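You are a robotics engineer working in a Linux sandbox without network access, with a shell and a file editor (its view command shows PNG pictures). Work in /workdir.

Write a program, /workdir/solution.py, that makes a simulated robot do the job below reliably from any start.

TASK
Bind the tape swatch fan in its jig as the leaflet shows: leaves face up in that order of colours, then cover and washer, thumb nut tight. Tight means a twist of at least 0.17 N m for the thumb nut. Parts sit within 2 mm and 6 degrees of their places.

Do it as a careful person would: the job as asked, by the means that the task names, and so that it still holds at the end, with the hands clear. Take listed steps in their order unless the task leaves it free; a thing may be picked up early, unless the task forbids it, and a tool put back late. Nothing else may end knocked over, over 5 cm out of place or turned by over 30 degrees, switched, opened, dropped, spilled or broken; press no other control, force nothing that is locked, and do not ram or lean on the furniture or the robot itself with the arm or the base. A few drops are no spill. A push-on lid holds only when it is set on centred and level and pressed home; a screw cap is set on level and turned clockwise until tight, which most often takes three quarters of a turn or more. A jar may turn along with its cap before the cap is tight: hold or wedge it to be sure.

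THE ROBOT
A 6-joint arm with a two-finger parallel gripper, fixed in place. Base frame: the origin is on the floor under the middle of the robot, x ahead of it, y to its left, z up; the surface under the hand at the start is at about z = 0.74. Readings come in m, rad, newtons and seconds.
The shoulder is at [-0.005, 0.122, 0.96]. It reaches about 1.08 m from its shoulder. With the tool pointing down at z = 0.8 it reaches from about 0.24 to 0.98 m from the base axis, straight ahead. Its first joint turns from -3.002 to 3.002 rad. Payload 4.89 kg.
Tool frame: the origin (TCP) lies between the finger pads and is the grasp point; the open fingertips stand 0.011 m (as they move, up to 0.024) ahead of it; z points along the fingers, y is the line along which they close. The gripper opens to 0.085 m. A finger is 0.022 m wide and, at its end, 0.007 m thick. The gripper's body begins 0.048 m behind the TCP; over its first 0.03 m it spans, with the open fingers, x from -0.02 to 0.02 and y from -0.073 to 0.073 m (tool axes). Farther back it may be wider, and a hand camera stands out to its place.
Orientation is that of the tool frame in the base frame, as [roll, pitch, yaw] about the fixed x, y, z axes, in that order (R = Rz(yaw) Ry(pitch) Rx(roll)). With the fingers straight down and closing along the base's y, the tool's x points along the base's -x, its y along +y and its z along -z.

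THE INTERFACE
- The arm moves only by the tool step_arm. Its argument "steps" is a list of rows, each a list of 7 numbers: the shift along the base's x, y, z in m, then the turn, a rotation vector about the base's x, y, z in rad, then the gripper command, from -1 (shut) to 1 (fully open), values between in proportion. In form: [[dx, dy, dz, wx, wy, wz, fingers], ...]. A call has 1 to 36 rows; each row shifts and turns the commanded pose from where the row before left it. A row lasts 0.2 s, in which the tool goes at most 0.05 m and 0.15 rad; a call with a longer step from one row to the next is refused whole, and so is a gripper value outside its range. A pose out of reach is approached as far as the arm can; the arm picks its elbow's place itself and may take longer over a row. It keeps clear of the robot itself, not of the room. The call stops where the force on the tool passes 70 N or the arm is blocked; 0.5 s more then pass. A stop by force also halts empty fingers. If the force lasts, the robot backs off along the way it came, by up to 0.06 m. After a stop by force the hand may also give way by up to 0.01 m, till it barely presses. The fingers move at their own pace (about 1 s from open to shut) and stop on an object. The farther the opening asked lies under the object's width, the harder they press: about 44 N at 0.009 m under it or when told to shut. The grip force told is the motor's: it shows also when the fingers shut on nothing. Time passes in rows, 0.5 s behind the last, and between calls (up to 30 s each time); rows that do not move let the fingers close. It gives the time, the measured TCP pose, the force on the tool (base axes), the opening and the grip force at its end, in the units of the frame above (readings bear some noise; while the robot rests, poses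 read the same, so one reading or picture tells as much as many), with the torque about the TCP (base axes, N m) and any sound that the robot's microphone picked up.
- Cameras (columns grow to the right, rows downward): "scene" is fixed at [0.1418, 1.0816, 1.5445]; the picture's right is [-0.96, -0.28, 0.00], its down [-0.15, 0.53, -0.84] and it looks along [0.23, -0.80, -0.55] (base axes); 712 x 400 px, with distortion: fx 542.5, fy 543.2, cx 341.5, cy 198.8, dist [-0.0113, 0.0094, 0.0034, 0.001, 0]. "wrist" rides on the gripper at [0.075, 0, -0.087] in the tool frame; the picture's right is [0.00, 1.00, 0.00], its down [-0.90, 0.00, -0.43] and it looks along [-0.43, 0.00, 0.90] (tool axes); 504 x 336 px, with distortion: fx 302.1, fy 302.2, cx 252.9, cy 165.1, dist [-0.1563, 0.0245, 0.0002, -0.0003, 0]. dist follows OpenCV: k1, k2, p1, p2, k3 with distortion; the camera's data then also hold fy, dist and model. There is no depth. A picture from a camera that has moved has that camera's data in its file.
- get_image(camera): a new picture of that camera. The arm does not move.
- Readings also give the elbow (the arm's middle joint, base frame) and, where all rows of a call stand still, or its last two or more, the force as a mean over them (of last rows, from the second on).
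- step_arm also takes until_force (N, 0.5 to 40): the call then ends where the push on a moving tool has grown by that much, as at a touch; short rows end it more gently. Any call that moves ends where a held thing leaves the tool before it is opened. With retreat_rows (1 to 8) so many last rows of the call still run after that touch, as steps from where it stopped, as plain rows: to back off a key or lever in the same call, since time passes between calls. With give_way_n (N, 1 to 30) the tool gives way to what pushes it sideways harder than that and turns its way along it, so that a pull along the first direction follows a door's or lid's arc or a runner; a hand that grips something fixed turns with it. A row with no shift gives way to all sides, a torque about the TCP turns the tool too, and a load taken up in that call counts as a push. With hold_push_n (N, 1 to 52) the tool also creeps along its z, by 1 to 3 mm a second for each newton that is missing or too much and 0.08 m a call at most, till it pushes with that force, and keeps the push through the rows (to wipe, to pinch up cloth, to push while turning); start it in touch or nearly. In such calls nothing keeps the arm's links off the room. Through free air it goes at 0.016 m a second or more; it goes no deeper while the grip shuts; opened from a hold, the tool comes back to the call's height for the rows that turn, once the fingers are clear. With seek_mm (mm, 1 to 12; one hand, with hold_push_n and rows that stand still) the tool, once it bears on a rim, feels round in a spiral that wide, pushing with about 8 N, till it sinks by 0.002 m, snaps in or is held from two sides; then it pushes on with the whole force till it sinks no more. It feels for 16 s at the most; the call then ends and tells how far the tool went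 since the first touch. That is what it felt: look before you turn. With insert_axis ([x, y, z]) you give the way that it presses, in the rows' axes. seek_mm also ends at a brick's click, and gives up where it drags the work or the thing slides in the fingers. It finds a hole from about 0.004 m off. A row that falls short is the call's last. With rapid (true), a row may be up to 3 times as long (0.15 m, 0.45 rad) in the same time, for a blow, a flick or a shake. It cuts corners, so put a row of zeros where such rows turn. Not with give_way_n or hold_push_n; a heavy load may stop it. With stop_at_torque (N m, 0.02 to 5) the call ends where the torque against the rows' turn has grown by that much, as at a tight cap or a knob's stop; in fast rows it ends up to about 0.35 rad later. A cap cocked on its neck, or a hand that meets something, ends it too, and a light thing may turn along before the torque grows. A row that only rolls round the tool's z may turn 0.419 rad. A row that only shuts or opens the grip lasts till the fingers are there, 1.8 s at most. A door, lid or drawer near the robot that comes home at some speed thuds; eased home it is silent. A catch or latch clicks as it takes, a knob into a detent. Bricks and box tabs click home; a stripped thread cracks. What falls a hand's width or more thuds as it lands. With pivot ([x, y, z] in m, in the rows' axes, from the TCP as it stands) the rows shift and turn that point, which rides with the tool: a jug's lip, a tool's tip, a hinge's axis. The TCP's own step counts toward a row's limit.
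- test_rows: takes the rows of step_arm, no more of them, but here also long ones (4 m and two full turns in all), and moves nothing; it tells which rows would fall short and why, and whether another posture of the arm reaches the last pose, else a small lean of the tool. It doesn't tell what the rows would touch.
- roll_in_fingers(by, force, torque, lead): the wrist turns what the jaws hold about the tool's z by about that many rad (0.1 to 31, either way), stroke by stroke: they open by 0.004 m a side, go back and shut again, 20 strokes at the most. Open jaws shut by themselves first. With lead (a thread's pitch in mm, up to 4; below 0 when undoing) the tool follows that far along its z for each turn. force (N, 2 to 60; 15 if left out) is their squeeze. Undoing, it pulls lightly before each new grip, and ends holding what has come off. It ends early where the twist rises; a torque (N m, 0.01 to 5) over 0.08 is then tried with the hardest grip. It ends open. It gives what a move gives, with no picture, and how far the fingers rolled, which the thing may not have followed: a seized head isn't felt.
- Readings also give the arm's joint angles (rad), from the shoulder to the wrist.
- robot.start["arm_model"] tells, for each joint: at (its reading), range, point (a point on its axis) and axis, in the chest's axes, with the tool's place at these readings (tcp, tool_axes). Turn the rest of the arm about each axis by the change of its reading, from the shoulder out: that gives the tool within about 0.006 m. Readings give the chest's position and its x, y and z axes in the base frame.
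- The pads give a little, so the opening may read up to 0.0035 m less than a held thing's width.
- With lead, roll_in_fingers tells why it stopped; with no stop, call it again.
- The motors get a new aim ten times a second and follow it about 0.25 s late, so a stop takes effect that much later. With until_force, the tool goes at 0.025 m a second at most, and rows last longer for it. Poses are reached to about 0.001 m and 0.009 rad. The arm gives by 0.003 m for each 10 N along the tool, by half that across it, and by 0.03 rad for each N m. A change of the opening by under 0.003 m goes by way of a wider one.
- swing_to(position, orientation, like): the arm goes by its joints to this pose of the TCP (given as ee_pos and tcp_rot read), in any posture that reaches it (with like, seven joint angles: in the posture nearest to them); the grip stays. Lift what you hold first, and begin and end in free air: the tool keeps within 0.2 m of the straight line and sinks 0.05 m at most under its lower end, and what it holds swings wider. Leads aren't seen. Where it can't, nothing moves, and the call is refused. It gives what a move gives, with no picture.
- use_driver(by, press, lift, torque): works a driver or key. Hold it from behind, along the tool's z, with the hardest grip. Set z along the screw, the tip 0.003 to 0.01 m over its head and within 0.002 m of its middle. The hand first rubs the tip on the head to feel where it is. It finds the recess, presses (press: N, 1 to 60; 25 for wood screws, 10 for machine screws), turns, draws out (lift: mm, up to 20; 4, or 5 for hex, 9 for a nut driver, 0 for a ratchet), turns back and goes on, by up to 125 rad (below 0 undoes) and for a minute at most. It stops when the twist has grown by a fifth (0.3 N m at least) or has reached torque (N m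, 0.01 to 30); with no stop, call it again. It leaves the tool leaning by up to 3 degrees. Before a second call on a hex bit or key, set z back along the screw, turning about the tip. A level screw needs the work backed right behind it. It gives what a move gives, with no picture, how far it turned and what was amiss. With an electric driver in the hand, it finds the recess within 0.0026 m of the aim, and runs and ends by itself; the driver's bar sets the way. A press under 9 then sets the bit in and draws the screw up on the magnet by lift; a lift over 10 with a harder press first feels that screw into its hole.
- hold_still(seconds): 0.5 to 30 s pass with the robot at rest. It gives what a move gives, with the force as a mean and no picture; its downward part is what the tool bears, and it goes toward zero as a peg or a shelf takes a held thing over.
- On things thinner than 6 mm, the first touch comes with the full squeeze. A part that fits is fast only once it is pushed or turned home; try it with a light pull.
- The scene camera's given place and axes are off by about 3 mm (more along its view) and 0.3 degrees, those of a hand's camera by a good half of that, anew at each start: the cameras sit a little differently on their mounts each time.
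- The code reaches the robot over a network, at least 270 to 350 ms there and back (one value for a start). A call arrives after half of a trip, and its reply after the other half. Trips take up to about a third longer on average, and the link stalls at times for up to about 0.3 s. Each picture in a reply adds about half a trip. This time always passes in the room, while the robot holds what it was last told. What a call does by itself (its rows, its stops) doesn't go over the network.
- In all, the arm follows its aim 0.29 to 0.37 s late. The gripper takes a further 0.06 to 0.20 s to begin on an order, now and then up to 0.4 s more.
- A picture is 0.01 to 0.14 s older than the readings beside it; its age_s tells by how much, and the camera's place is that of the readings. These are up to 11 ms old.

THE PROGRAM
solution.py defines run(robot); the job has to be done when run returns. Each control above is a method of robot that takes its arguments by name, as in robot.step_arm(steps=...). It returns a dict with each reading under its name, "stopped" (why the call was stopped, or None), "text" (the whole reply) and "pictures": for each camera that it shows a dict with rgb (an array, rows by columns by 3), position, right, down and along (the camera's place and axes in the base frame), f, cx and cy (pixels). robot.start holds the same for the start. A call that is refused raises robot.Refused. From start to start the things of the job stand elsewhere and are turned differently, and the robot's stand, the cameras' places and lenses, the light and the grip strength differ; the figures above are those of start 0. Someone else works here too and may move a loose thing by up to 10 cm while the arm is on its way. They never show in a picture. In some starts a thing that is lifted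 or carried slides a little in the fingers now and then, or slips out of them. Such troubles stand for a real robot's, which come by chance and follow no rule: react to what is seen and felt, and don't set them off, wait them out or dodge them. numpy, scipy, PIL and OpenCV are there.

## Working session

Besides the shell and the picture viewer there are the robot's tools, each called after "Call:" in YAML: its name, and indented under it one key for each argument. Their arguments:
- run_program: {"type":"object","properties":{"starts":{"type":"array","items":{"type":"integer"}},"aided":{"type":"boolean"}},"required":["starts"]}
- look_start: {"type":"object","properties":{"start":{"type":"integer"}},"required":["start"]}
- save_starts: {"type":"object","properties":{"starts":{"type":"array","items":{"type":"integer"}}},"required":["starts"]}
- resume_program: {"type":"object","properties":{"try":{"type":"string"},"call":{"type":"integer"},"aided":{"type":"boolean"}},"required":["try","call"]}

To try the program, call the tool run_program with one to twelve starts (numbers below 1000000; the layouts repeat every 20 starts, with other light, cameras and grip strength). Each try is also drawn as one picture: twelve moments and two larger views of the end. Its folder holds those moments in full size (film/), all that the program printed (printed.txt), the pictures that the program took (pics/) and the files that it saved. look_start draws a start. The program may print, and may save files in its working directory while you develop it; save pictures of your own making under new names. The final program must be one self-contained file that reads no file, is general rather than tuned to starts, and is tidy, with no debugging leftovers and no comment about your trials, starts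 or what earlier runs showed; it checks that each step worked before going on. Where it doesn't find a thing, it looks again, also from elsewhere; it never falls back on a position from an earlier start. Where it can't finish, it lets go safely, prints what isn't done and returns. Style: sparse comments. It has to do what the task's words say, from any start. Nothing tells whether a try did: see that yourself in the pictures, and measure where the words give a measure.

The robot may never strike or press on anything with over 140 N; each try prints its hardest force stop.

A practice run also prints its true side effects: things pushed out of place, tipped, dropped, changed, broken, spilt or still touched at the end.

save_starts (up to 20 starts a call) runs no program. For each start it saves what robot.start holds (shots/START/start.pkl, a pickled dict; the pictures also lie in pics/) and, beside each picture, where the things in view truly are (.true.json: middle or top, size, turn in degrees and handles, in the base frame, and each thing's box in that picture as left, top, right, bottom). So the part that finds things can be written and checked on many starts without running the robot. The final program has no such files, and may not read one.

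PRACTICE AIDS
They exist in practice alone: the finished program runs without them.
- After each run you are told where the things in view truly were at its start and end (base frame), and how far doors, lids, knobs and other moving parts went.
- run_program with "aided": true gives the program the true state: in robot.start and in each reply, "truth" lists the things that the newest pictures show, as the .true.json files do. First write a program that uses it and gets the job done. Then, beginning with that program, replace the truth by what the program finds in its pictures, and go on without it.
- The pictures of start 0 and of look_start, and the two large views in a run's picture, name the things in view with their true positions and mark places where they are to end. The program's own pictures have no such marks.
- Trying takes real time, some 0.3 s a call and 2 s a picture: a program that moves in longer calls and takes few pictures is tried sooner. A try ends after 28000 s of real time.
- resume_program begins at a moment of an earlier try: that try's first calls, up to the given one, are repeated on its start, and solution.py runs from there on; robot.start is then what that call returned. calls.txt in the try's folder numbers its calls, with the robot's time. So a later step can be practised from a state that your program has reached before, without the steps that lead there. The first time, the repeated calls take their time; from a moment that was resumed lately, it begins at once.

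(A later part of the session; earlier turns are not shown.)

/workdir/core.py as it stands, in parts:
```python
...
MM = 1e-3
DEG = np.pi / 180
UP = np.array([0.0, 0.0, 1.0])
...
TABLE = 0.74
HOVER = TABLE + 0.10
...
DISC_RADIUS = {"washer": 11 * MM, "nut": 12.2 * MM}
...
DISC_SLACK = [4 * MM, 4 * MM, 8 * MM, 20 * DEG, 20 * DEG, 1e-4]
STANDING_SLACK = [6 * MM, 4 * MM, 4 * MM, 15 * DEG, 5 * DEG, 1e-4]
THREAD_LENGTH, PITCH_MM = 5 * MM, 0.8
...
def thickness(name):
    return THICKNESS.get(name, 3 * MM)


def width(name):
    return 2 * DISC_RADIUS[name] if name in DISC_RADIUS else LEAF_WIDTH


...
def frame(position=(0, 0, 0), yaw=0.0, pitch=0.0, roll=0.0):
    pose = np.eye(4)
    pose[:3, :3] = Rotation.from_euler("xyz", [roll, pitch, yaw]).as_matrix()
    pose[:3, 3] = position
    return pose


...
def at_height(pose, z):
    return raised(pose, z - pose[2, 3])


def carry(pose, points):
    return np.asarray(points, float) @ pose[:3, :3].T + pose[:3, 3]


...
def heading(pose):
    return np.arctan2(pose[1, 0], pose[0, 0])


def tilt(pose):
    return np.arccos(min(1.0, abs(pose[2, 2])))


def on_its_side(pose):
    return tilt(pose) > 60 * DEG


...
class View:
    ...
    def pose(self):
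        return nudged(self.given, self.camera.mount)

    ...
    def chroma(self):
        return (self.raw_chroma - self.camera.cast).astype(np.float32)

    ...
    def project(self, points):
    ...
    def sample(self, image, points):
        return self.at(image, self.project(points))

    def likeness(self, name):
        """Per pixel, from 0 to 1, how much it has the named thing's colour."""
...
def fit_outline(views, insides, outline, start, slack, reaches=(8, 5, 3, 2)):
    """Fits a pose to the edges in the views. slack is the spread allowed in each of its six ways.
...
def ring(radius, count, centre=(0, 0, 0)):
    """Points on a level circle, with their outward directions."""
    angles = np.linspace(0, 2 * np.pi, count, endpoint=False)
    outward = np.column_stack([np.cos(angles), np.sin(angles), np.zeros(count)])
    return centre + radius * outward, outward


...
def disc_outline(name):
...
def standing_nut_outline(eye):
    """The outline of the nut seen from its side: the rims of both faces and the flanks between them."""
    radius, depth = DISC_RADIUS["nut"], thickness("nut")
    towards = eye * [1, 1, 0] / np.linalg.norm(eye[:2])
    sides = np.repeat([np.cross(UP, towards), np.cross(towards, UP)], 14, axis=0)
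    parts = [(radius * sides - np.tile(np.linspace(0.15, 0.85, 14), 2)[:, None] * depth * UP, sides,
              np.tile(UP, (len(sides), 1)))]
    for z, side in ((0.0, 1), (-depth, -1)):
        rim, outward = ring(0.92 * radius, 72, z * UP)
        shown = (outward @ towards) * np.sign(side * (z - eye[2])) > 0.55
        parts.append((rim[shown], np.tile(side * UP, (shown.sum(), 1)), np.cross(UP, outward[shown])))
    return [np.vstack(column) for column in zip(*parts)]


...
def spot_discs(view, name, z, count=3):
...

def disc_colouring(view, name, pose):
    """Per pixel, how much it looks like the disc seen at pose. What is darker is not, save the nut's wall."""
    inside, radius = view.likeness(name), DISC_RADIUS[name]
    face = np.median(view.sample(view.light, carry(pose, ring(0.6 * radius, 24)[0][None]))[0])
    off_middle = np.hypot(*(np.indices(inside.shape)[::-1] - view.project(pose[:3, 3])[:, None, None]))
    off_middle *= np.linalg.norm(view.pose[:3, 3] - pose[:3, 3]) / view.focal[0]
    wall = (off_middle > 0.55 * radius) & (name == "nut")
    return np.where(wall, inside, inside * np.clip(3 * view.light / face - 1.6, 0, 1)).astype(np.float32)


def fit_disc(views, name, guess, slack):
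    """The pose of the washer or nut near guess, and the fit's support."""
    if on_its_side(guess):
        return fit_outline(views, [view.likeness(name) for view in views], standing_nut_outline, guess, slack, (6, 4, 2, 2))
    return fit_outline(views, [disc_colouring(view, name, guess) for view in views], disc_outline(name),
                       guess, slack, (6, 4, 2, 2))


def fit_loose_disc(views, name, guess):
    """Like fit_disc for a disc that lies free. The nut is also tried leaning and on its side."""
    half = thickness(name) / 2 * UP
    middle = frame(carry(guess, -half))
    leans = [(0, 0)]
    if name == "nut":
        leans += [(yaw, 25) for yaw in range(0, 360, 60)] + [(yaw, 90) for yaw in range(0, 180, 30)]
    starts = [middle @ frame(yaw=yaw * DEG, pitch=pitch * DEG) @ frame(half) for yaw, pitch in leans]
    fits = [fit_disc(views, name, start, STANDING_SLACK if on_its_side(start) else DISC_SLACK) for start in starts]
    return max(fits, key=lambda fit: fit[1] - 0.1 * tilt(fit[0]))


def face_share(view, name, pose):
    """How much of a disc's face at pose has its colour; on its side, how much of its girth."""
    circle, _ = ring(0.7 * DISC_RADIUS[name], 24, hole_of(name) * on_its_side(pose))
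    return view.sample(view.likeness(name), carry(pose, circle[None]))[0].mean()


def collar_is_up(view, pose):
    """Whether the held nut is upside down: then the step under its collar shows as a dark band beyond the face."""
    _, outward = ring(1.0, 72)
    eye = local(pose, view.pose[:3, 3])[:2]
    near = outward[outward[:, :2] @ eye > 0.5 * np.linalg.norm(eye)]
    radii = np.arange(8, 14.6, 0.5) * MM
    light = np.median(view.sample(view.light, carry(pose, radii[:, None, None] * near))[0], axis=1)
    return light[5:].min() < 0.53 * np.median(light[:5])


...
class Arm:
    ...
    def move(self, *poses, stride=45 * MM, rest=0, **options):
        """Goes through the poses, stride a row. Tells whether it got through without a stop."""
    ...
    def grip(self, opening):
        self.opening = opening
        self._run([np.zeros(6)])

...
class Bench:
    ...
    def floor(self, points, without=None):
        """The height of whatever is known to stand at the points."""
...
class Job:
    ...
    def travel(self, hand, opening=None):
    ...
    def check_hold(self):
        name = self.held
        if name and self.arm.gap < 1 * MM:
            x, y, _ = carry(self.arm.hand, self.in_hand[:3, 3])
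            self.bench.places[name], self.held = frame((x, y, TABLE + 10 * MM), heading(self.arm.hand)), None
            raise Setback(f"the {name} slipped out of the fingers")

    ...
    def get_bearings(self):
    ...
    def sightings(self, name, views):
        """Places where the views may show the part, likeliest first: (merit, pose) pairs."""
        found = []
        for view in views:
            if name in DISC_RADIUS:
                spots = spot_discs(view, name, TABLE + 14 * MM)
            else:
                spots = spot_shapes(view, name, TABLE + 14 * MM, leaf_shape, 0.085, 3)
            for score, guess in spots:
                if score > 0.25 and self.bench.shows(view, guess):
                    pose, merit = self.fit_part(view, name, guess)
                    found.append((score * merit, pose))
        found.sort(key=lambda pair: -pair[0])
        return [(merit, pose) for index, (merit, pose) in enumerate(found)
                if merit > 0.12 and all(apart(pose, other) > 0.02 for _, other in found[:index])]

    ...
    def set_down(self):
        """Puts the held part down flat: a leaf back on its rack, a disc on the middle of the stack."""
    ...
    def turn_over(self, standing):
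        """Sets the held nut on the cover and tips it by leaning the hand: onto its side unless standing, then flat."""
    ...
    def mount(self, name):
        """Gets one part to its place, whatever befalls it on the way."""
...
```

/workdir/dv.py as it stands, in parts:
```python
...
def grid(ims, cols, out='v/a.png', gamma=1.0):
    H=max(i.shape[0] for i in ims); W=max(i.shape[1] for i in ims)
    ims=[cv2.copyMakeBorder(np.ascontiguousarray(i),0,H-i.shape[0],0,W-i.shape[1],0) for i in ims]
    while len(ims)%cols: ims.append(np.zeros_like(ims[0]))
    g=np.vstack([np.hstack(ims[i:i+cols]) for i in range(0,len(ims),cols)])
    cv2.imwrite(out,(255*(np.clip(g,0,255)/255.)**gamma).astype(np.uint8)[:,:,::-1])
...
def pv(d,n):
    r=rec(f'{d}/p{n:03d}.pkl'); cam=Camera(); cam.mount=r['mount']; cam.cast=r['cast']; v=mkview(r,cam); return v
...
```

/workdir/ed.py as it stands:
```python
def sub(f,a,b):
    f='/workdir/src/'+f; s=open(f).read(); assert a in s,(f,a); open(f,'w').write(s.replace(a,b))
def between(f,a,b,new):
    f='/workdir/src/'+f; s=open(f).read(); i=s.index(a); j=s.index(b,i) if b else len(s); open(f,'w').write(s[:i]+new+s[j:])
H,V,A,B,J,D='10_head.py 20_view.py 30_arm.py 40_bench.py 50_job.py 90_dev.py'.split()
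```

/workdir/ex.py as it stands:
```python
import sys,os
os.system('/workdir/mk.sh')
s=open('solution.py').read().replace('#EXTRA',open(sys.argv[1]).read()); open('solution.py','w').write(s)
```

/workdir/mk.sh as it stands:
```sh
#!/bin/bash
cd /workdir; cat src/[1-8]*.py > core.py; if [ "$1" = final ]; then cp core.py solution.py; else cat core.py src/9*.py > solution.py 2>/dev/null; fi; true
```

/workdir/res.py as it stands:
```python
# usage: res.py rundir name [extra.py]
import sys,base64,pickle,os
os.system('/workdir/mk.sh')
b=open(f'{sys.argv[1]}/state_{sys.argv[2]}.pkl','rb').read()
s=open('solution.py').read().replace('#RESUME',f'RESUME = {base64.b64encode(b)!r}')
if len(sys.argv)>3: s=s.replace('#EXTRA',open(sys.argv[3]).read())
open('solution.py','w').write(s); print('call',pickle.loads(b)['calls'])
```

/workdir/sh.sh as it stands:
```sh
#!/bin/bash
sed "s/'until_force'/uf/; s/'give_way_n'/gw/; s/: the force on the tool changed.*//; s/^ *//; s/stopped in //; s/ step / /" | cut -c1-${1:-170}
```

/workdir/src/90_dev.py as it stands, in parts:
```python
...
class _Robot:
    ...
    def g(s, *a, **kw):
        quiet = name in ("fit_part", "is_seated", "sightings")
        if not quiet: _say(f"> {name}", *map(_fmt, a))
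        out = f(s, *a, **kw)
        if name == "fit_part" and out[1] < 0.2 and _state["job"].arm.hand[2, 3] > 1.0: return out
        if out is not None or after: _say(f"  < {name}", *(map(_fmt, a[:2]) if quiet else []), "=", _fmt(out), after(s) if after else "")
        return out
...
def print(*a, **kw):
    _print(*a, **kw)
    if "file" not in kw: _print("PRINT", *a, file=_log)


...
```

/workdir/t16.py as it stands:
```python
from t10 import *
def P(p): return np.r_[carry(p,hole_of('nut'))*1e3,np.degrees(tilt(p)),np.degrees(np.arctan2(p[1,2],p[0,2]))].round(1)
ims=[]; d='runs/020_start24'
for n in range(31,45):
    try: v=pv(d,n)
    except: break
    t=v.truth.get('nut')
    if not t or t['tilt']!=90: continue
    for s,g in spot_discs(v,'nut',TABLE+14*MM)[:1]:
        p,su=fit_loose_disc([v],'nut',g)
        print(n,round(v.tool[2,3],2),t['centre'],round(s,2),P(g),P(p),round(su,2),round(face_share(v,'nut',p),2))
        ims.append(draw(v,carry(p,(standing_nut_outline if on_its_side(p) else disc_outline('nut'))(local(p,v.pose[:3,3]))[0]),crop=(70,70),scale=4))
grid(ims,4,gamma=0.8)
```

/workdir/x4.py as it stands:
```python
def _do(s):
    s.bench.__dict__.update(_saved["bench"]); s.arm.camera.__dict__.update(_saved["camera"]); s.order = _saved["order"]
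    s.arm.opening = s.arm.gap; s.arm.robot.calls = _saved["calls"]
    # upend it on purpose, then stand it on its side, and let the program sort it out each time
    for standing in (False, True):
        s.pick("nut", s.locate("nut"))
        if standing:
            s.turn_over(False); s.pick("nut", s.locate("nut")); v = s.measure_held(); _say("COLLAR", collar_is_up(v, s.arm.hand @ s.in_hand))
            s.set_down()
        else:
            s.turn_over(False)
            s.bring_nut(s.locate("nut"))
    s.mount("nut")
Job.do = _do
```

View /workdir/v/a.png

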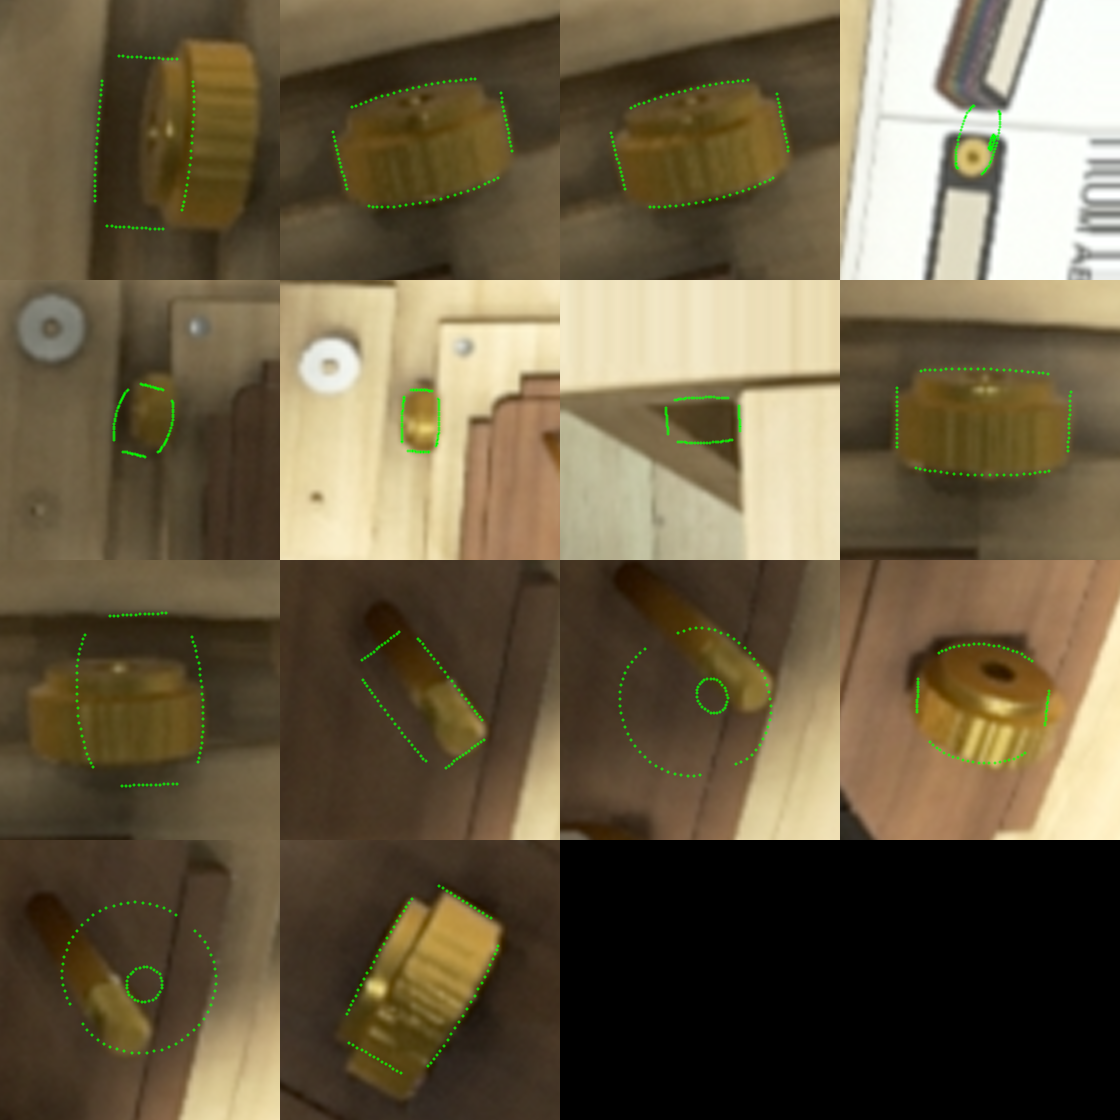

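```bash
cd /workdir; cat > t17.py <<'E'
from t10 import *
ims=[]; d='runs/020_start24'
for n in (31,39,42,44,35,37):
    v=pv(d,n); s,g=spot_discs(v,'nut',TABLE+14*MM)[0]
    c=v.project(g[:3,3][None])[0]
    cut=lambda im: cv2.resize(cv2.getRectSubPix(np.ascontiguousarray(im,np.float32),(90,90),(float(c[0]),float(c[1]))),None,fx=2.5,fy=2.5)
    b=v.chroma[...,1]
    ims+= [cut(v.rgb),cut(np.dstack([v.likeness('nut')*255]*3)),cut(np.dstack([np.clip(-b/1.6,0,1)*255]*3))]
    r=[np.percentile(v.sample(b.copy(),carry(g,ring(x,36)[0][None]))[0],[10,50,90]) for x in (0.004,0.019)]
    print(n,r)
grid(ims,6,gamma=1)
E
python3 t17.py
```

```text
31 [array([-1.72, -1.12, -0.79]), array([-0.56, -0.47, -0.44])]
39 [array([-1.33, -1.14, -0.76]), array([-0.58, -0.48, -0.45])]
42 [array([-1.33, -0.99, -0.8 ]), array([-1.21, -0.49, -0.46])]
44 [array([-1.49, -1.09, -0.98]), array([-0.49, -0.42, -0.32])]
35 [array([-1.37, -1.2 , -0.91]), array([-0.58, -0.48, -0.44])]
37 [array([-0.79, -0.77, -0.74]), array([-0.49, -0.41, -0.37])]
```

View /workdir/v/a.png

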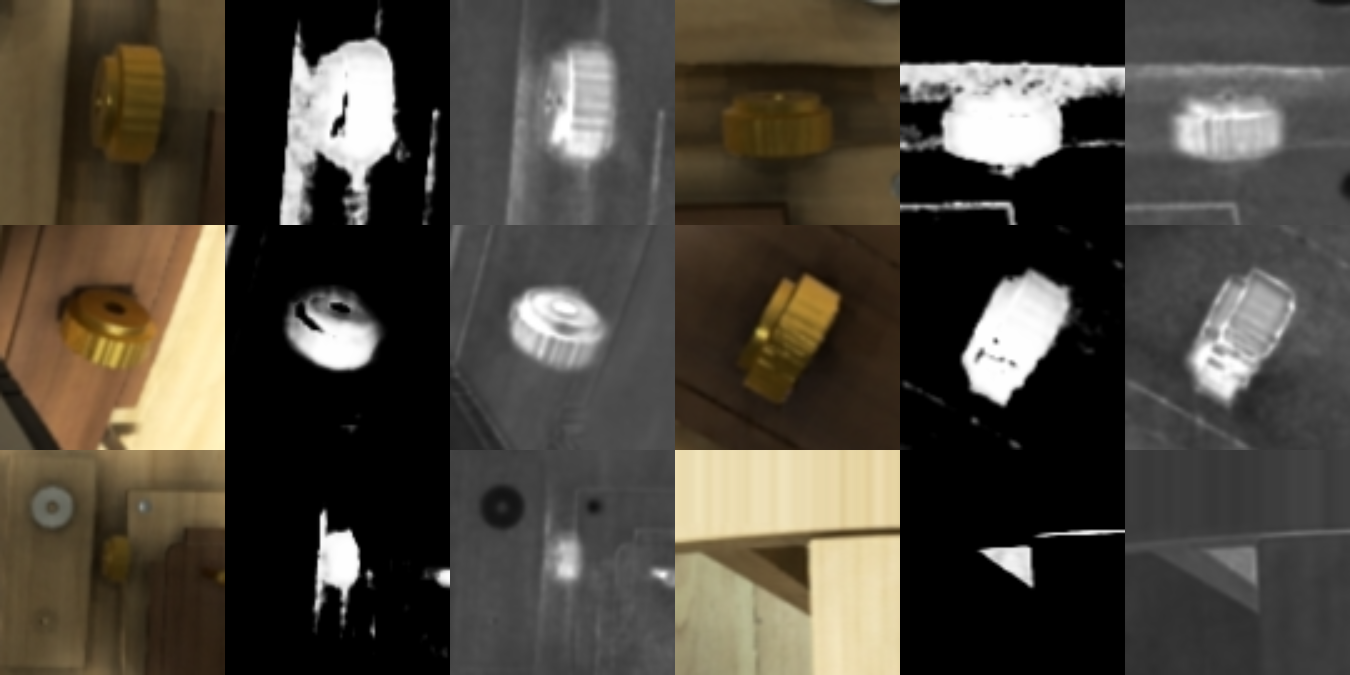

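```bash
cd /workdir; cat > e8.py <<'E'
from ed import *
between(V,'def disc_colouring(','def collar_is_up','''def disc_colouring(view, name, pose):
    """Per pixel, how much it looks like the disc seen at pose, and not like wood in its shadow."""
    inside, radius = view.likeness(name), DISC_RADIUS[name]
    if on_its_side(pose):
        return inside * np.clip((-0.7 - view.chroma[..., 1]) / 0.15, 0, 1)
    face = np.median(view.sample(view.light, carry(pose, ring(0.6 * radius, 24)[0][None]))[0])
    off_middle = np.hypot(*(np.indices(inside.shape)[::-1] - view.project(pose[:3, 3])[:, None, None]))
    off_middle *= np.linalg.norm(view.pose[:3, 3] - pose[:3, 3]) / view.focal[0]
    wall = (off_middle > 0.55 * radius) & (name == "nut")
    return np.where(wall, inside, inside * np.clip(3 * view.light / face - 1.6, 0, 1)).astype(np.float32)


def fit_disc(views, name, guess, slack):
    """The pose of the washer or nut near guess, and the fit's support."""
    insides = [disc_colouring(view, name, guess) for view in views]
    if on_its_side(guess):
        return fit_outline(views, insides, standing_nut_outline, guess, slack, (10, 7, 4, 2, 2))
    return fit_outline(views, insides, disc_outline(name), guess, slack, (6, 4, 2, 2))


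def fit_loose_disc(views, name, guess):
    """Like fit_disc for a disc that lies free. The nut is also tried leaning and on its side."""
    half = thickness(name) / 2 * UP
    middle = frame(carry(guess, -half))
    leans = [(0, 0)]
    if name == "nut":
        leans += [(yaw, 25) for yaw in range(0, 360, 60)] + [(yaw, 90) for yaw in range(0, 180, 30)]
    starts = [middle @ frame(yaw=yaw * DEG, pitch=pitch * DEG) @ frame(half) for yaw, pitch in leans]
    fits = [fit_disc(views, name, start, STANDING_SLACK if on_its_side(start) else DISC_SLACK) for start in starts]
    return max(fits, key=lambda fit: fit[1] - 0.1 * tilt(fit[0]))


def face_share(view, name, pose):
    """How much of a disc's face at pose has its colour. On its side, both ends must have it."""
    if on_its_side(pose):
        rims = np.array([ring(0.7 * DISC_RADIUS[name], 24, -depth * UP)[0] for depth in (2 * MM, 10 * MM)])
        return view.sample(disc_colouring(view, name, pose), carry(pose, rims))[0].mean(axis=1).prod()
    return view.sample(view.likeness(name), carry(pose, ring(0.7 * DISC_RADIUS[name], 24)[0][None]))[0].mean()


''')
sub(H,'STANDING_SLACK = [6 * MM,','STANDING_SLACK = [12 * MM,')
sub(J,'''                spots = spot_discs(view, name, TABLE + 14 * MM)
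''','''                on_top = spot_discs(view, name, self.bench.stack_top + thickness(name))
                spots = spot_discs(view, name, TABLE + 14 * MM)
                spots += [spot for spot in on_top if self.bench.floor(spot[1][:3, 3], name) > TABLE + 25 * MM]
''')
sub(J,'''            x, y, _ = carry(self.arm.hand, self.in_hand[:3, 3])
            self.bench.places[name], self.held = frame((x, y, TABLE + 10 * MM), heading(self.arm.hand)), None
''','''            last = frame(carry(self.arm.hand, self.in_hand[:3, 3]), heading(self.arm.hand))
            self.bench.places[name] = at_height(last, self.bench.floor(last[:3, 3], name) + thickness(name))
            self.held = None
''')
E
python3 e8.py; ./mk.sh; python3 t16.py; python3 res.py runs/021_start34 nut x4.py
```

```text
31 0.84 [0.656, -0.134, 0.753] 0.69 [ 653.4 -136.   748.     0.     0. ] [ 655.  -133.8  760.1   87.7  177.7] 0.88 0.85
32 0.84 [0.656, -0.134, 0.753] 0.63 [ 656.5 -135.7  748.     0.     0. ] [ 655.1 -134.2  759.9   88.    -2.2] 0.91 0.87
33 0.84 [0.656, -0.134, 0.753] 0.64 [ 654.9 -135.7  748.     0.     0. ] [ 655.4 -133.9  758.8   87.8   -2.3] 0.92 0.89
34 1.08 [0.656, -0.134, 0.753] 0.32 [ 917.5 -286.   748.     0.     0. ] [ 919.3 -284.6  753.9   40.   -13.1] 0.58 0.13
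35 1.08 [0.656, -0.134, 0.753] 0.75 [ 655. -136.  748.    0.    0.] [ 656.8 -133.6  753.6   88.1   -4.8] 0.96 0.98
36 1.08 [0.656, -0.134, 0.753] 0.69 [ 658.  -133.9  748.     0.     0. ] [ 657.8 -135.2  750.3   86.3  175.8] 0.95 0.76
37 1.08 [0.656, -0.134, 0.753] 0.5 [451.  378.4 748.    0.    0. ] [451.2 380.3 757.3  69.1  86.1] 0.65 0.08
38 0.84 [0.656, -0.134, 0.753] 0.69 [ 658.5 -133.9  748.     0.     0. ] [ 656.3 -134.3  760.3   83.4   -2.9] 0.8 0.97
39 0.84 [0.656, -0.134, 0.753] 0.64 [ 654.2 -131.5  748.     0.     0. ] [ 655.1 -132.   761.1   88.6    4.7] 0.78 0.93
40 0.85 [0.648, -0.139, 0.825] 0.34 [ 718.7 -162.2  748.     0.     0. ] [ 725.2 -159.2  743.8   85.2   35.6] 0.55 0.11
41 0.84 [0.707, -0.192, 0.767] 0.35 [ 727.  -160.9  748.     0.     0. ] [ 729.5 -160.4  745.8   87.4   53.1] 0.48 0.0
42 0.84 [0.707, -0.192, 0.767] 0.41 [ 721.1 -205.4  748.     0.     0. ] [ 720.2 -204.1  750.2   89.9  103.7] 0.82 0.42
43 0.84 [0.707, -0.192, 0.767] 0.33 [ 726.8 -155.5  748.     0.     0. ] [ 729.3 -156.6  747.9   15.5  125.4] 0.3 0.36
44 0.84 [0.707, -0.192, 0.767] 0.73 [ 705.8 -192.3  748.     0.     0. ] [ 706.8 -191.1  772.    88.6   90. ] 0.9 0.85
call 340
```

View /workdir/v/a.png

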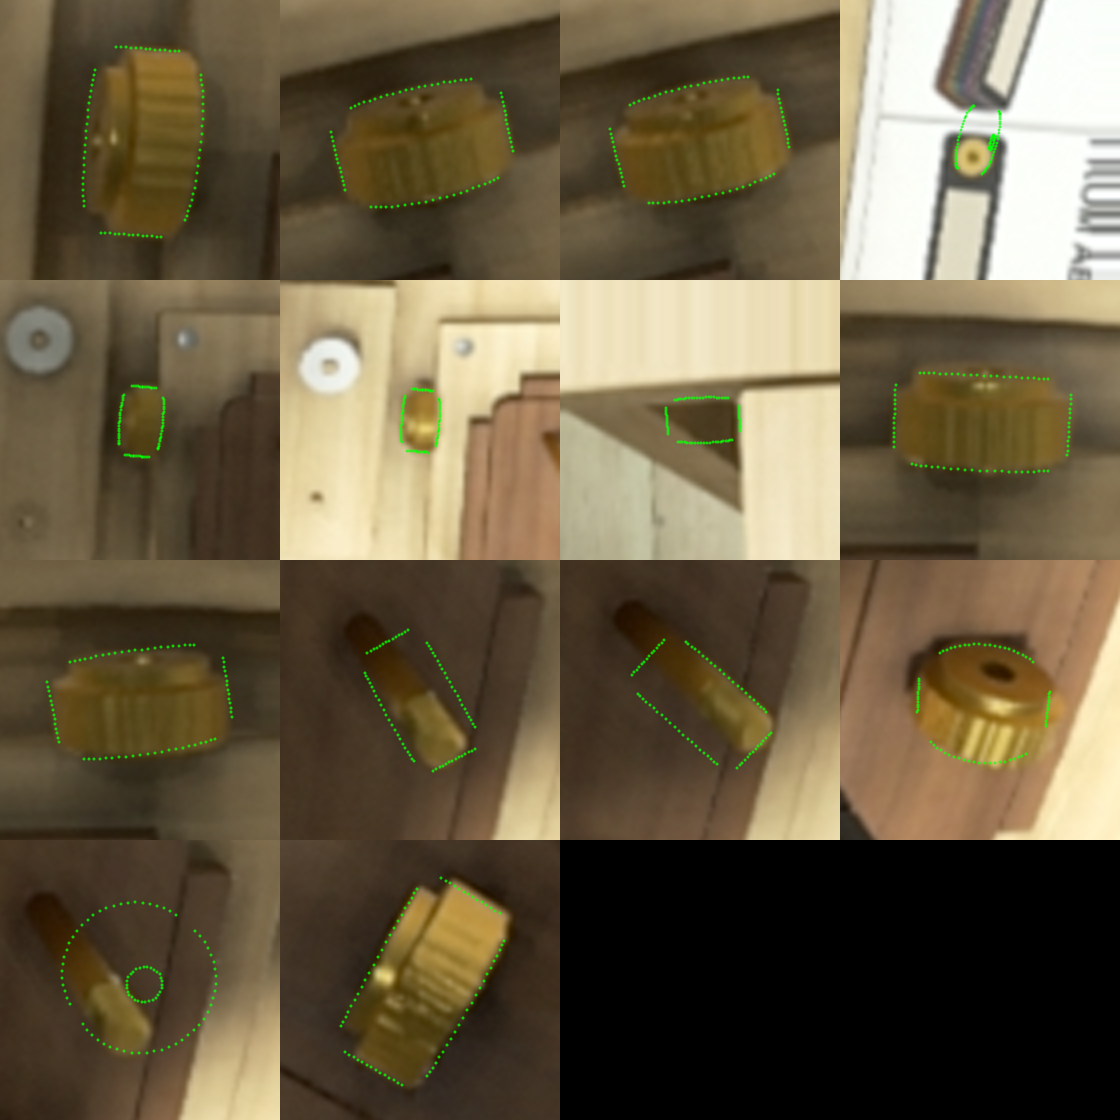

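```bash
cd /workdir; python3 - <<'E'
from ed import *
sub(V,'radius, depth = DISC_RADIUS["nut"], thickness("nut")','radius, depth = DISC_RADIUS["nut"] + 0.4 * MM, thickness("nut")')
sub(V,'ring(0.92 * radius, 72, z * UP)','ring(0.9 * radius, 72, z * UP)')
E
python3 res.py runs/021_start34 nut x4.py
```

```text
call 340
```

Call:
resume_program:
  try: "021_start34"
  call: 340
  aided: true

```text
start 34: the program ran to its end; ended at 805 s after 71 calls; force stops 0; side effects: none; picture: runs/022_start34/film.png
truly, at the start (base frame, m): swatch leaf middle [0.595, -0.401, 0.753], turned -84.0 degrees; swatch leaf middle [0.453, 0.055, 0.753], turned -81.0 degrees; swatch leaf middle [0.667, -0.389, 0.753], turned -80.0 degrees; swatch leaf middle [0.525, 0.07, 0.753], turned -83.0 degrees; swatch leaf middle [0.378, -0.43, 0.753], turned -82.0 degrees; swatch leaf middle [0.596, 0.085, 0.753], turned -79.0 degrees; swatch leaf middle [0.45, -0.417, 0.753], turned -84.0 degrees; swatch leaf middle [0.38, 0.049, 0.753], turned -81.0 degrees; swatch leaf middle [0.523, -0.414, 0.753], turned -80.0 degrees; front cover middle [0.669, 0.091, 0.754], turned -81.0 degrees; nylon washer middle [0.433, -0.092, 0.763], turned 102.0 degrees; thumb nut middle [0.476, -0.231, 0.746], turned 84.0 degrees; drying rest middle [0.523, -0.416, 0.746], turned -82.0 degrees; peg block middle [0.44, -0.123, 0.753], turned -78.0 degrees; back board middle [0.558, -0.145, 0.772], turned -90.0 degrees
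truly, at the end (base frame, m): swatch leaf middle [0.558, -0.144, 0.756], turned -90.0 degrees; swatch leaf middle [0.558, -0.144, 0.759], turned -90.0 degrees; swatch leaf middle [0.558, -0.144, 0.762], turned -90.0 degrees; swatch leaf middle [0.558, -0.144, 0.765], turned -91.0 degrees; swatch leaf middle [0.378, -0.43, 0.753], turned -82.0 degrees; swatch leaf middle [0.597, 0.085, 0.753], turned -79.0 degrees; swatch leaf middle [0.558, -0.144, 0.768], turned -91.0 degrees; swatch leaf middle [0.38, 0.049, 0.753], turned -81.0 degrees; swatch leaf middle [0.531, -0.412, 0.753], turned -80.0 degrees; front cover middle [0.558, -0.144, 0.772], turned -91.0 degrees; nylon washer middle [0.559, -0.09, 0.775], turned 110.0 degrees; thumb nut middle [0.558, -0.09, 0.8], turned 162.0 degrees; back board middle [0.558, -0.144, 0.772], turned -90.0 degrees; peg block middle [0.44, -0.125, 0.753], turned -78.0 degrees; drying rest middle [0.526, 0.065, 0.746], turned -81.0 degrees; leaflet middle [0.825, -0.162, 0.873], turned -90.0 degrees
Not finished: the nut slipped out of the fingers. Not in place: nut.
clock 804.7 real 232 calls 411 pictures 9
```

```bash
cd /workdir; cat runs/022_start34/log.txt | ./sh.sh 200 | head -120
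```

```text
> locate nut
> inspect nut (476.1,-232.3,751.5 y-1.0 p7.3 r-14.9)
#341 t650.4 n2  (558.6,-90.3,829.6 y89.9 p-0.6 r-0.1) F[0.7, 0.4, -0.6] T[0.03, 0.0, -0.02] gap12.0  
#342 t652.6 n6  (456.5,-266.3,839.9 y59.9 p-0.1 r-0.2) F[-0.2, 0.1, -0.2] T[0.03, -0.01, 0.02] gap85.0  
#343 picture 1
< fit_part view1 nut = [(475.4,-231.7,751.0 y-121.4 p-1.1 r6.2), 0.9553] 
#344 t656.3 n3  (413.9,-241.7,840.4 y59.9 p0.0 r-0.2) F[1.1, 0.3, 0.7] T[0.0, 0.0, -0.04] gap85.0  
#345 picture 2
< fit_loose nut [(475.7,-231.3,752.3 y179.3 p4.1 r3.5), 0.9302] [([0.476, -0.231, 0.746], 84.0, 0)]
< inspect = (475.7,-231.3,752.3 y179.3 p4.1 r3.5) 
< locate = (475.7,-231.3,752.3 y179.3 p4.1 r3.5) 
> pick nut (475.7,-231.3,752.3 y179.3 p4.1 r3.5)
> reach_around nut (475.7,-231.3,752.3 y179.3 p4.1 r3.5) (476.1,-231.7,767.0 y90.0 p0.0 r0.0) 0.0384 False
#346 t661.5 n6  (475.6,-231.7,829.2 y90.2 p0.2 r0.1) F[-0.7, -0.7, -0.1] T[0.01, -0.02, 0.01] gap38.6  
#347 t664.6 n10 {uf: 5} (475.8,-232.3,781.7 y90.2 p-0.2 r-0.1) F[0.3, -0.7, -0.1] T[0.02, -0.01, 0.02] gap38.6  
#348 t667.7 n10 {uf: 4} (476.4,-231.8,766.8 y90.2 p-0.2 r-0.1) F[0.5, -0.2, -0.1] T[0.01, -0.02, 0.03] gap38.6  
< reach_around = True 
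#349 t669.4 n1  (476.4,-231.8,767.0 y90.2 p-0.2 r-0.1) F[0.0, -0.2, 0.7] T[0.01, 0.03, 0.0] gap25.0  
#350 t671.1 n3  (476.2,-231.7,777.0 y90.2 p-0.2 r-0.1) F[0.4, -0.1, -0.4] T[-0.02, 0.02, 0.0] gap25.0  
#351 t672.9 n4  (476.1,-231.7,839.3 y90.2 p-0.2 r-0.1) F[0.0, 0.2, -1.3] T[0.01, 0.03, 0.01] gap25.0  
> turn_over False
> set_down
#352 t675.3 n6  (558.2,-145.1,838.9 y90.1 p-0.1 r0.1) F[-0.2, 0.6, -0.5] T[0.04, 0.03, 0.02] gap25.0  
#353 t679.1 n14 {uf: 4} (557.8,-146.2,813.5 y90.1 p-0.1 r0.1) F[0.5, -0.6, -1.1] T[-0.01, 0.0, -0.01] gap25.0  
> let_go
#354 t681.1 n1  (557.8,-146.2,813.6 y90.1 p-0.1 r0.1) F[0.5, 1.0, -0.2] T[0.01, 0.02, 0.02] gap36.2  
#355 t682.3 n1  (558.6,-146.5,830.5 y90.1 p-0.1 r0.1) F[1.4, 0.1, -0.3] T[0.04, 0.02, -0.04] gap36.2  
#356 t684.8 n7  (557.4,-136.0,842.4 y90.1 p39.9 r-0.0) F[-0.5, -0.6, 0.5] T[-0.02, 0.0, 0.01] gap32.4  
#357 t689.5 n18 {uf: 4} (557.1,-136.5,808.3 y90.1 p39.9 r-0.0) F[-0.1, 0.6, 0.1] T[0.0, 0.03, 0.0] gap32.4  
#358 t690.8 n1  (557.1,-136.5,808.4 y90.1 p39.9 r-0.0) F[-0.3, -0.4, -0.2] T[0.01, -0.03, 0.02] gap32.4  
#359 t692.4 n1  (557.1,-136.5,808.5 y90.1 p39.9 r-0.0) F[0.1, 0.1, 1.9] T[0.0, 0.03, 0.02] gap23.7  
#360 t696.0 n14  (557.3,-159.0,831.1 y89.9 p-20.5 r0.4) F[-0.5, -0.8, 0.6] T[0.17, -0.01, -0.01] gap0.0 STOP row 14: the held thing left the tool; the commanded pose is now the measured one {'stopped 
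#361 t697.3 n1  (557.0,-160.7,831.7 y89.9 p-19.9 r0.4) F[-0.4, 0.2, 0.9] T[0.01, 0.0, 0.01] gap0.0  
#362 t698.7 n1  (558.2,-163.2,830.5 y89.9 p-19.9 r0.4) F[-1.0, 0.7, 0.1] T[0.01, 0.01, -0.02] gap0.0  
#363 t700.0 n1  (557.8,-164.1,830.7 y89.9 p-19.9 r0.4) F[-0.5, -0.1, 0.1] T[0.0, 0.05, -0.01] gap0.0  
#364 t704.3 n16 {uf: 4} (557.9,-164.9,801.3 y89.9 p-19.9 r0.4) F[-0.4, 1.3, 0.6] T[-0.01, 0.0, 0.0] gap0.0  
#365 t706.1 n1  (557.8,-164.9,801.3 y89.9 p-19.9 r0.4) F[-0.2, 0.2, 0.1] T[0.0, 0.03, 0.03] gap32.7  
#366 t708.0 n4  (557.4,-164.0,834.7 y90.2 p-39.4 r-0.1) F[-0.3, 0.4, 0.0] T[0.01, -0.02, 0.05] gap32.7  
#367 t711.5 n12  (558.0,-127.0,834.7 y90.0 p39.4 r-0.1) F[-0.3, -0.3, 0.1] T[0.01, 0.01, 0.0] gap32.7  
#368 t716.2 n18 {uf: 4} (556.8,-127.7,800.6 y90.1 p39.4 r-0.1) F[-1.4, 0.0, 2.0] T[-0.03, 0.05, 0.01] gap32.7  
#369 t717.5 n1  (556.8,-127.6,801.4 y90.1 p39.4 r-0.1) F[-0.1, 0.2, -0.7] T[0.01, -0.01, 0.0] gap32.7  
#370 t719.5 n1  (556.8,-127.5,801.4 y90.2 p39.7 r0.0) F[0.5, 1.0, 0.5] T[0.05, 0.0, -0.01] gap0.3  
#371 t724.4 n14  (557.5,-153.6,836.9 y90.3 p-40.0 r-0.1) F[0.2, 0.5, 0.1] T[-0.02, -0.02, 0.02] gap0.3  
#372 t726.6 n1  (557.6,-155.9,837.2 y90.3 p-40.0 r-0.1) F[-0.2, 0.0, -0.8] T[0.06, -0.01, 0.0] gap0.3  
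#373 t727.9 n1  (558.2,-154.6,837.2 y90.3 p-40.0 r-0.1) F[0.0, 0.8, 0.5] T[0.0, -0.01, 0.04] gap0.3  
#374 t732.0 n15 {uf: 4} (557.9,-153.9,806.4 y90.3 p-40.0 r-0.1) F[-0.1, 0.4, 0.0] T[-0.01, 0.0, 0.01] gap0.3  
#375 t733.9 n1  (557.9,-153.8,806.5 y90.3 p-40.0 r-0.1) F[1.1, -0.1, -0.1] T[0.0, 0.04, 0.01] gap32.6  
#376 t735.8 n4  (558.1,-155.5,842.8 y89.9 p-40.1 r0.5) F[-0.3, -0.2, 0.5] T[-0.01, 0.01, -0.04] gap32.6  
> locate nut
> inspect nut (557.6,-145.7,799.3 y90.1 p0.0 r0.0)
#377 t738.7 n7  (556.5,-185.1,865.2 y89.8 p-0.1 r-0.4) F[-0.7, -0.6, -0.2] T[0.01, -0.02, 0.01] gap84.7  
#378 picture 3
< fit_part view3 nut = [(557.2,-148.2,799.0 y-120.1 p29.3 r-1.5), 0.0000] 
< fit_part view3 nut = [(553.9,-111.7,788.7 y0.1 p3.6 r3.9), 0.9000] 
< fit_part view3 nut = [(553.7,-111.5,790.8 y120.3 p2.1 r-1.6), 1.0000] 
< sightings nut [view3] = [[0.6718, (553.9,-111.7,788.7 y0.1 p3.6 r3.9)]] 
< fit_part view3 nut = [(553.4,-111.7,789.6 y-120.9 p6.3 r5.2), 0.9667] 
#379 t745.7 n2  (554.5,-150.8,854.4 y89.8 p0.3 r0.3) F[0.3, 0.0, 0.0] T[0.01, -0.01, -0.02] gap84.7  
#380 picture 4
< fit_part view4 nut = [(553.7,-111.4,789.4 y-179.2 p2.5 r-4.0), 0.9414] 
#381 t749.0 n3  (503.1,-152.0,854.6 y89.8 p0.2 r0.2) F[0.8, 0.3, 0.4] T[0.0, -0.03, 0.0] gap84.7  
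#382 picture 5
< fit_loose nut [(553.5,-111.5,788.0 y-179.1 p4.6 r-4.8), 0.9060] [([0.554, -0.111, 0.78], 160.0, 5)]
< inspect = (553.5,-111.5,788.0 y-179.1 p4.6 r-4.8) 
< locate = (553.5,-111.5,788.0 y-179.1 p4.6 r-4.8) 
> bring_nut (553.5,-111.5,788.0 y-179.1 p4.6 r-4.8)
> pick nut (553.5,-111.5,788.0 y-179.1 p4.6 r-4.8)
> reach_around nut (553.5,-111.5,788.0 y-179.1 p4.6 r-4.8) (554.0,-111.0,802.8 y90.0 p0.0 r0.0) 0.0384 True
#383 t753.7 n3  (553.9,-109.8,843.6 y90.2 p-0.2 r0.2) F[0.0, -0.2, -0.3] T[0.01, 0.02, -0.02] gap38.0  
#384 t756.0 n6 {uf: 5} (555.3,-112.5,815.0 y90.2 p0.4 r-0.1) F[-1.2, -0.5, -0.3] T[0.02, 0.03, 0.01] gap38.0  
#385 t757.3 n1  (554.6,-111.2,815.0 y90.2 p0.4 r-0.1) F[-0.2, -0.2, -0.1] T[0.04, -0.02, 0.01] gap38.0  
#386 t760.7 n11 {uf: 4} (554.3,-110.4,799.1 y90.2 p0.3 r-0.1) F[-0.4, -0.3, 0.1] T[0.03, -0.01, 0.0] gap38.0  
#387 t762.0 n1  (554.3,-110.3,803.2 y90.2 p0.4 r-0.2) F[-0.4, 0.0, 0.5] T[0.0, -0.01, 0.0] gap38.0  
< reach_around = True 
#388 t763.7 n1  (554.2,-110.3,803.1 y90.2 p0.4 r-0.2) F[-0.2, 0.1, -0.9] T[0.01, 0.01, 0.01] gap24.4  
#389 t765.4 n3  (553.9,-110.1,812.6 y90.2 p0.4 r-0.1) F[-0.2, -0.7, -0.7] T[-0.02, -0.02, 0.0] gap24.4  
#390 t766.9 n2  (553.8,-110.1,839.8 y90.2 p0.4 r-0.1) F[0.0, -0.2, -0.7] T[0.0, -0.01, 0.0] gap24.4  
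> measure_held
#391 picture 6
< fit_disc nut 1 [(553.6,-112.3,823.0 y90.2 p-2.2 r-0.2), 0.9265]
< measure_held = view6 (-2.1,0.2,-16.8 y0.0 p-2.6 r-0.1)
> start_nut
#392 t769.0 n2  (557.2,-89.6,838.6 y90.2 p-0.1 r-0.3) F[-0.7, -0.5, -0.8] T[0.01, 0.03, 0.02] gap24.4  
> measure_held
#393 picture 7
< fit_disc nut 1 [(556.9,-91.4,821.8 y90.3 p-3.4 r-0.4), 0.9588]
< measure_held = view7 (-1.8,0.4,-16.8 y0.0 p-3.4 r-0.1)
#394 t771.1 n1  (558.9,-90.2,833.6 y89.6 p-0.3 r0.2) F[-0.5, 0.8, -0.7] T[0.04, 0.01, 0.0] gap24.4  
#395 t772.5 n1  (558.9,-90.2,833.5 y89.6 p-0.3 r0.2) F[-0.3, -0.3, -0.8] T[-0.01, -0.02, -0.01] gap24.4  
#396 t773.7 n1  (558.0,-90.2,833.7 y89.6 p-0.3 r0.2) F[0.2, -0.7, -0.9] T[0.03, 0.04, 0.01] gap24.4  
#397 t777.8 n15 {uf: 4} (558.0,-90.5,822.3 y89.6 p-0.3 r0.2) F[1.1, 0.3, 0.9] T[-0.02, -0.04, 0.0] gap24.4 STOP row 15
> let_go
#398 t779.5 n1  (557.9,-90.5,822.3 y89.6 p-0.3 r0.2) F[-1.2, 0.2, -0.8] T[0.01, 0.02, 0.01] gap35.5  
#399 t781.0 n1  (557.8,-90.5,830.1 y89.6 p-0.3 r0.1) F[-0.3, -0.3, 0.3] T[-0.03, 0.01, 0.01] gap35.5  
> locate nut
> inspect nut (557.6,-91.3,804.3 y90.1 p0.0 r0.0)
#400 t782.9 n3  (557.3,-132.1,868.8 y90.1 p0.0 r0.2) F[-0.3, 0.4, 1.1] T[-0.01, 0.0, 0.01] gap85.1  
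#401 picture 8
< fit_part view8 nut = [(557.1,-90.7,809.8 y179.5 p5.9 r2.7), 0.9571] 
#402 t786.4 n3  (506.6,-131.3,867.7 y90.2 p0.0 r0.2) F[-0.1, -0.3, 0.4] T[0.02, 0.0, -0.01] gap85.1  
#403 picture 9
< fit_loose nut [(557.0,-91.1,807.6 y-120.8 p0.9 r3.9), 0.8474] [([0.558, -0.091, 0.8], 162.0, 0)]
< inspect = (557.0,-91.1,807.6 y-120.8 p0.9 r3.9) 
< locate = (557.0,-91.1,807.6 y-120.8 p0.9 r3.9) 
> pick nut (557.0,-91.1,807.6 y-120.8 p0.9 r3.9)
> reach_around nut (557.0,-91.1,807.6 y-120.8 p0.9 r3.9) (557.4,-91.3,822.4 y90.0 p0.0 r0.0) 0.0384 False
#404 t791.3 n3  (559.1,-92.1,862.7 y90.1 p0.3 r-0.1) F[-0.1, -1.0, 0.2] T[0.05, 0.01, 0.01] gap38.7  
#405 t793.6 n6 {uf: 5} (556.8,-91.5,836.8 y90.1 p-0.2 r-0.3) F[0.9, 0.2, 0.4] T[0.03, -0.01, 0.0] gap38.7  
#406 t796.7 n10 {uf: 4} (556.5,-90.7,823.6 y90.1 p-0.2 r-0.2) F[-0.3, 0.5, -0.3] T[0.03, -0.02, -0.01] gap38.7  
< reach_around = True 
#407 t798.4 n1  (556.6,-90.8,823.7 y89.6 p-0.2 r-0.3) F[1.3, -0.1, 0.8] T[-0.01, 0.0, 0.01] gap24.3  
#408 t800.1 n3  (556.7,-90.9,832.7 y89.6 p-0.2 r-0.2) F[-0.6, 0.7, -1.2] T[0.03, -0.03, 0.01] gap24.3  
#409 t801.4 n1  (556.3,-90.9,839.6 y89.6 p-0.3 r-0.2) F[-0.3, -1.3, -1.2] T[0.01, -0.01, -0.04] gap24.3  
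> turn_over False
> set_down
#410 t803.2 n4  (556.5,-139.4,841.7 y90.0 p0.0 r0.0) F[0.6, -0.2, 0.0] T[0.0, 0.01, 0.02] gap0.1 STOP row 4: the held thing left the tool; the commanded pose is now the measured one {'stopped in row 4
PRINT Not finished: the nut slipped out of the fingers. Not in place: nut.
#411 t804.7 n2  (556.0,-138.9,880.3 y89.9 p0.0 r0.0) F[-0.5, 0.0, 0.1] T[0.03, 0.0, 0.04] gap0.1  
PRINT clock 804.7 real 232 calls 411 pictures 9
```

```bash
cd /workdir; cat > x5.py <<'E'
class _Done(Exception): pass
def _do(s):
    arm, bench = s.arm, s.bench
    s.get_bearings(); rng = np.random.default_rng(int(arm.reading["ee_pos"][0] * 1e5))
    s.mount("cover")
    def truth():
        r = arm.robot.r.get_image(camera="scene")
        return [(t["centre"], t["tilt"]) for t in r["truth"] if t["name"] == "thumb nut"]
    def fake_start(): raise _Done
    s.start_nut = fake_start
    def recover(what):
        t = truth(); n = arm.robot.calls
        try: s.mount("nut")
        except _Done: print(what, t, "->", truth(), arm.robot.calls - n)
    recover("start")
    for k in range(5):
        try:
            if k == 0:
                s.turn_over(False); what = "upended"
            else:
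                goal = frame([bench.jig[0, 3] + rng.uniform(-0.12, 0.03), bench.jig[1, 3] + rng.uniform(-0.1, 0.1), HOVER - 0.005], rng.uniform(1.2, 2.0), pitch=0.0 if k > 2 else 0.6)
                s.travel(goal); arm.grip(width("nut") + 10 * MM); arm.move(arm.hand, rest=10); arm.grip(0.0)
                try: s.check_hold()
                except Setback: pass
                what = "dropped"
            recover(what)
        except Setback as e: print("setback", e); recover("again")
    s.set_down()
Job.do = _do
E
python3 ex.py x5.py
```

```text
(no output)
```

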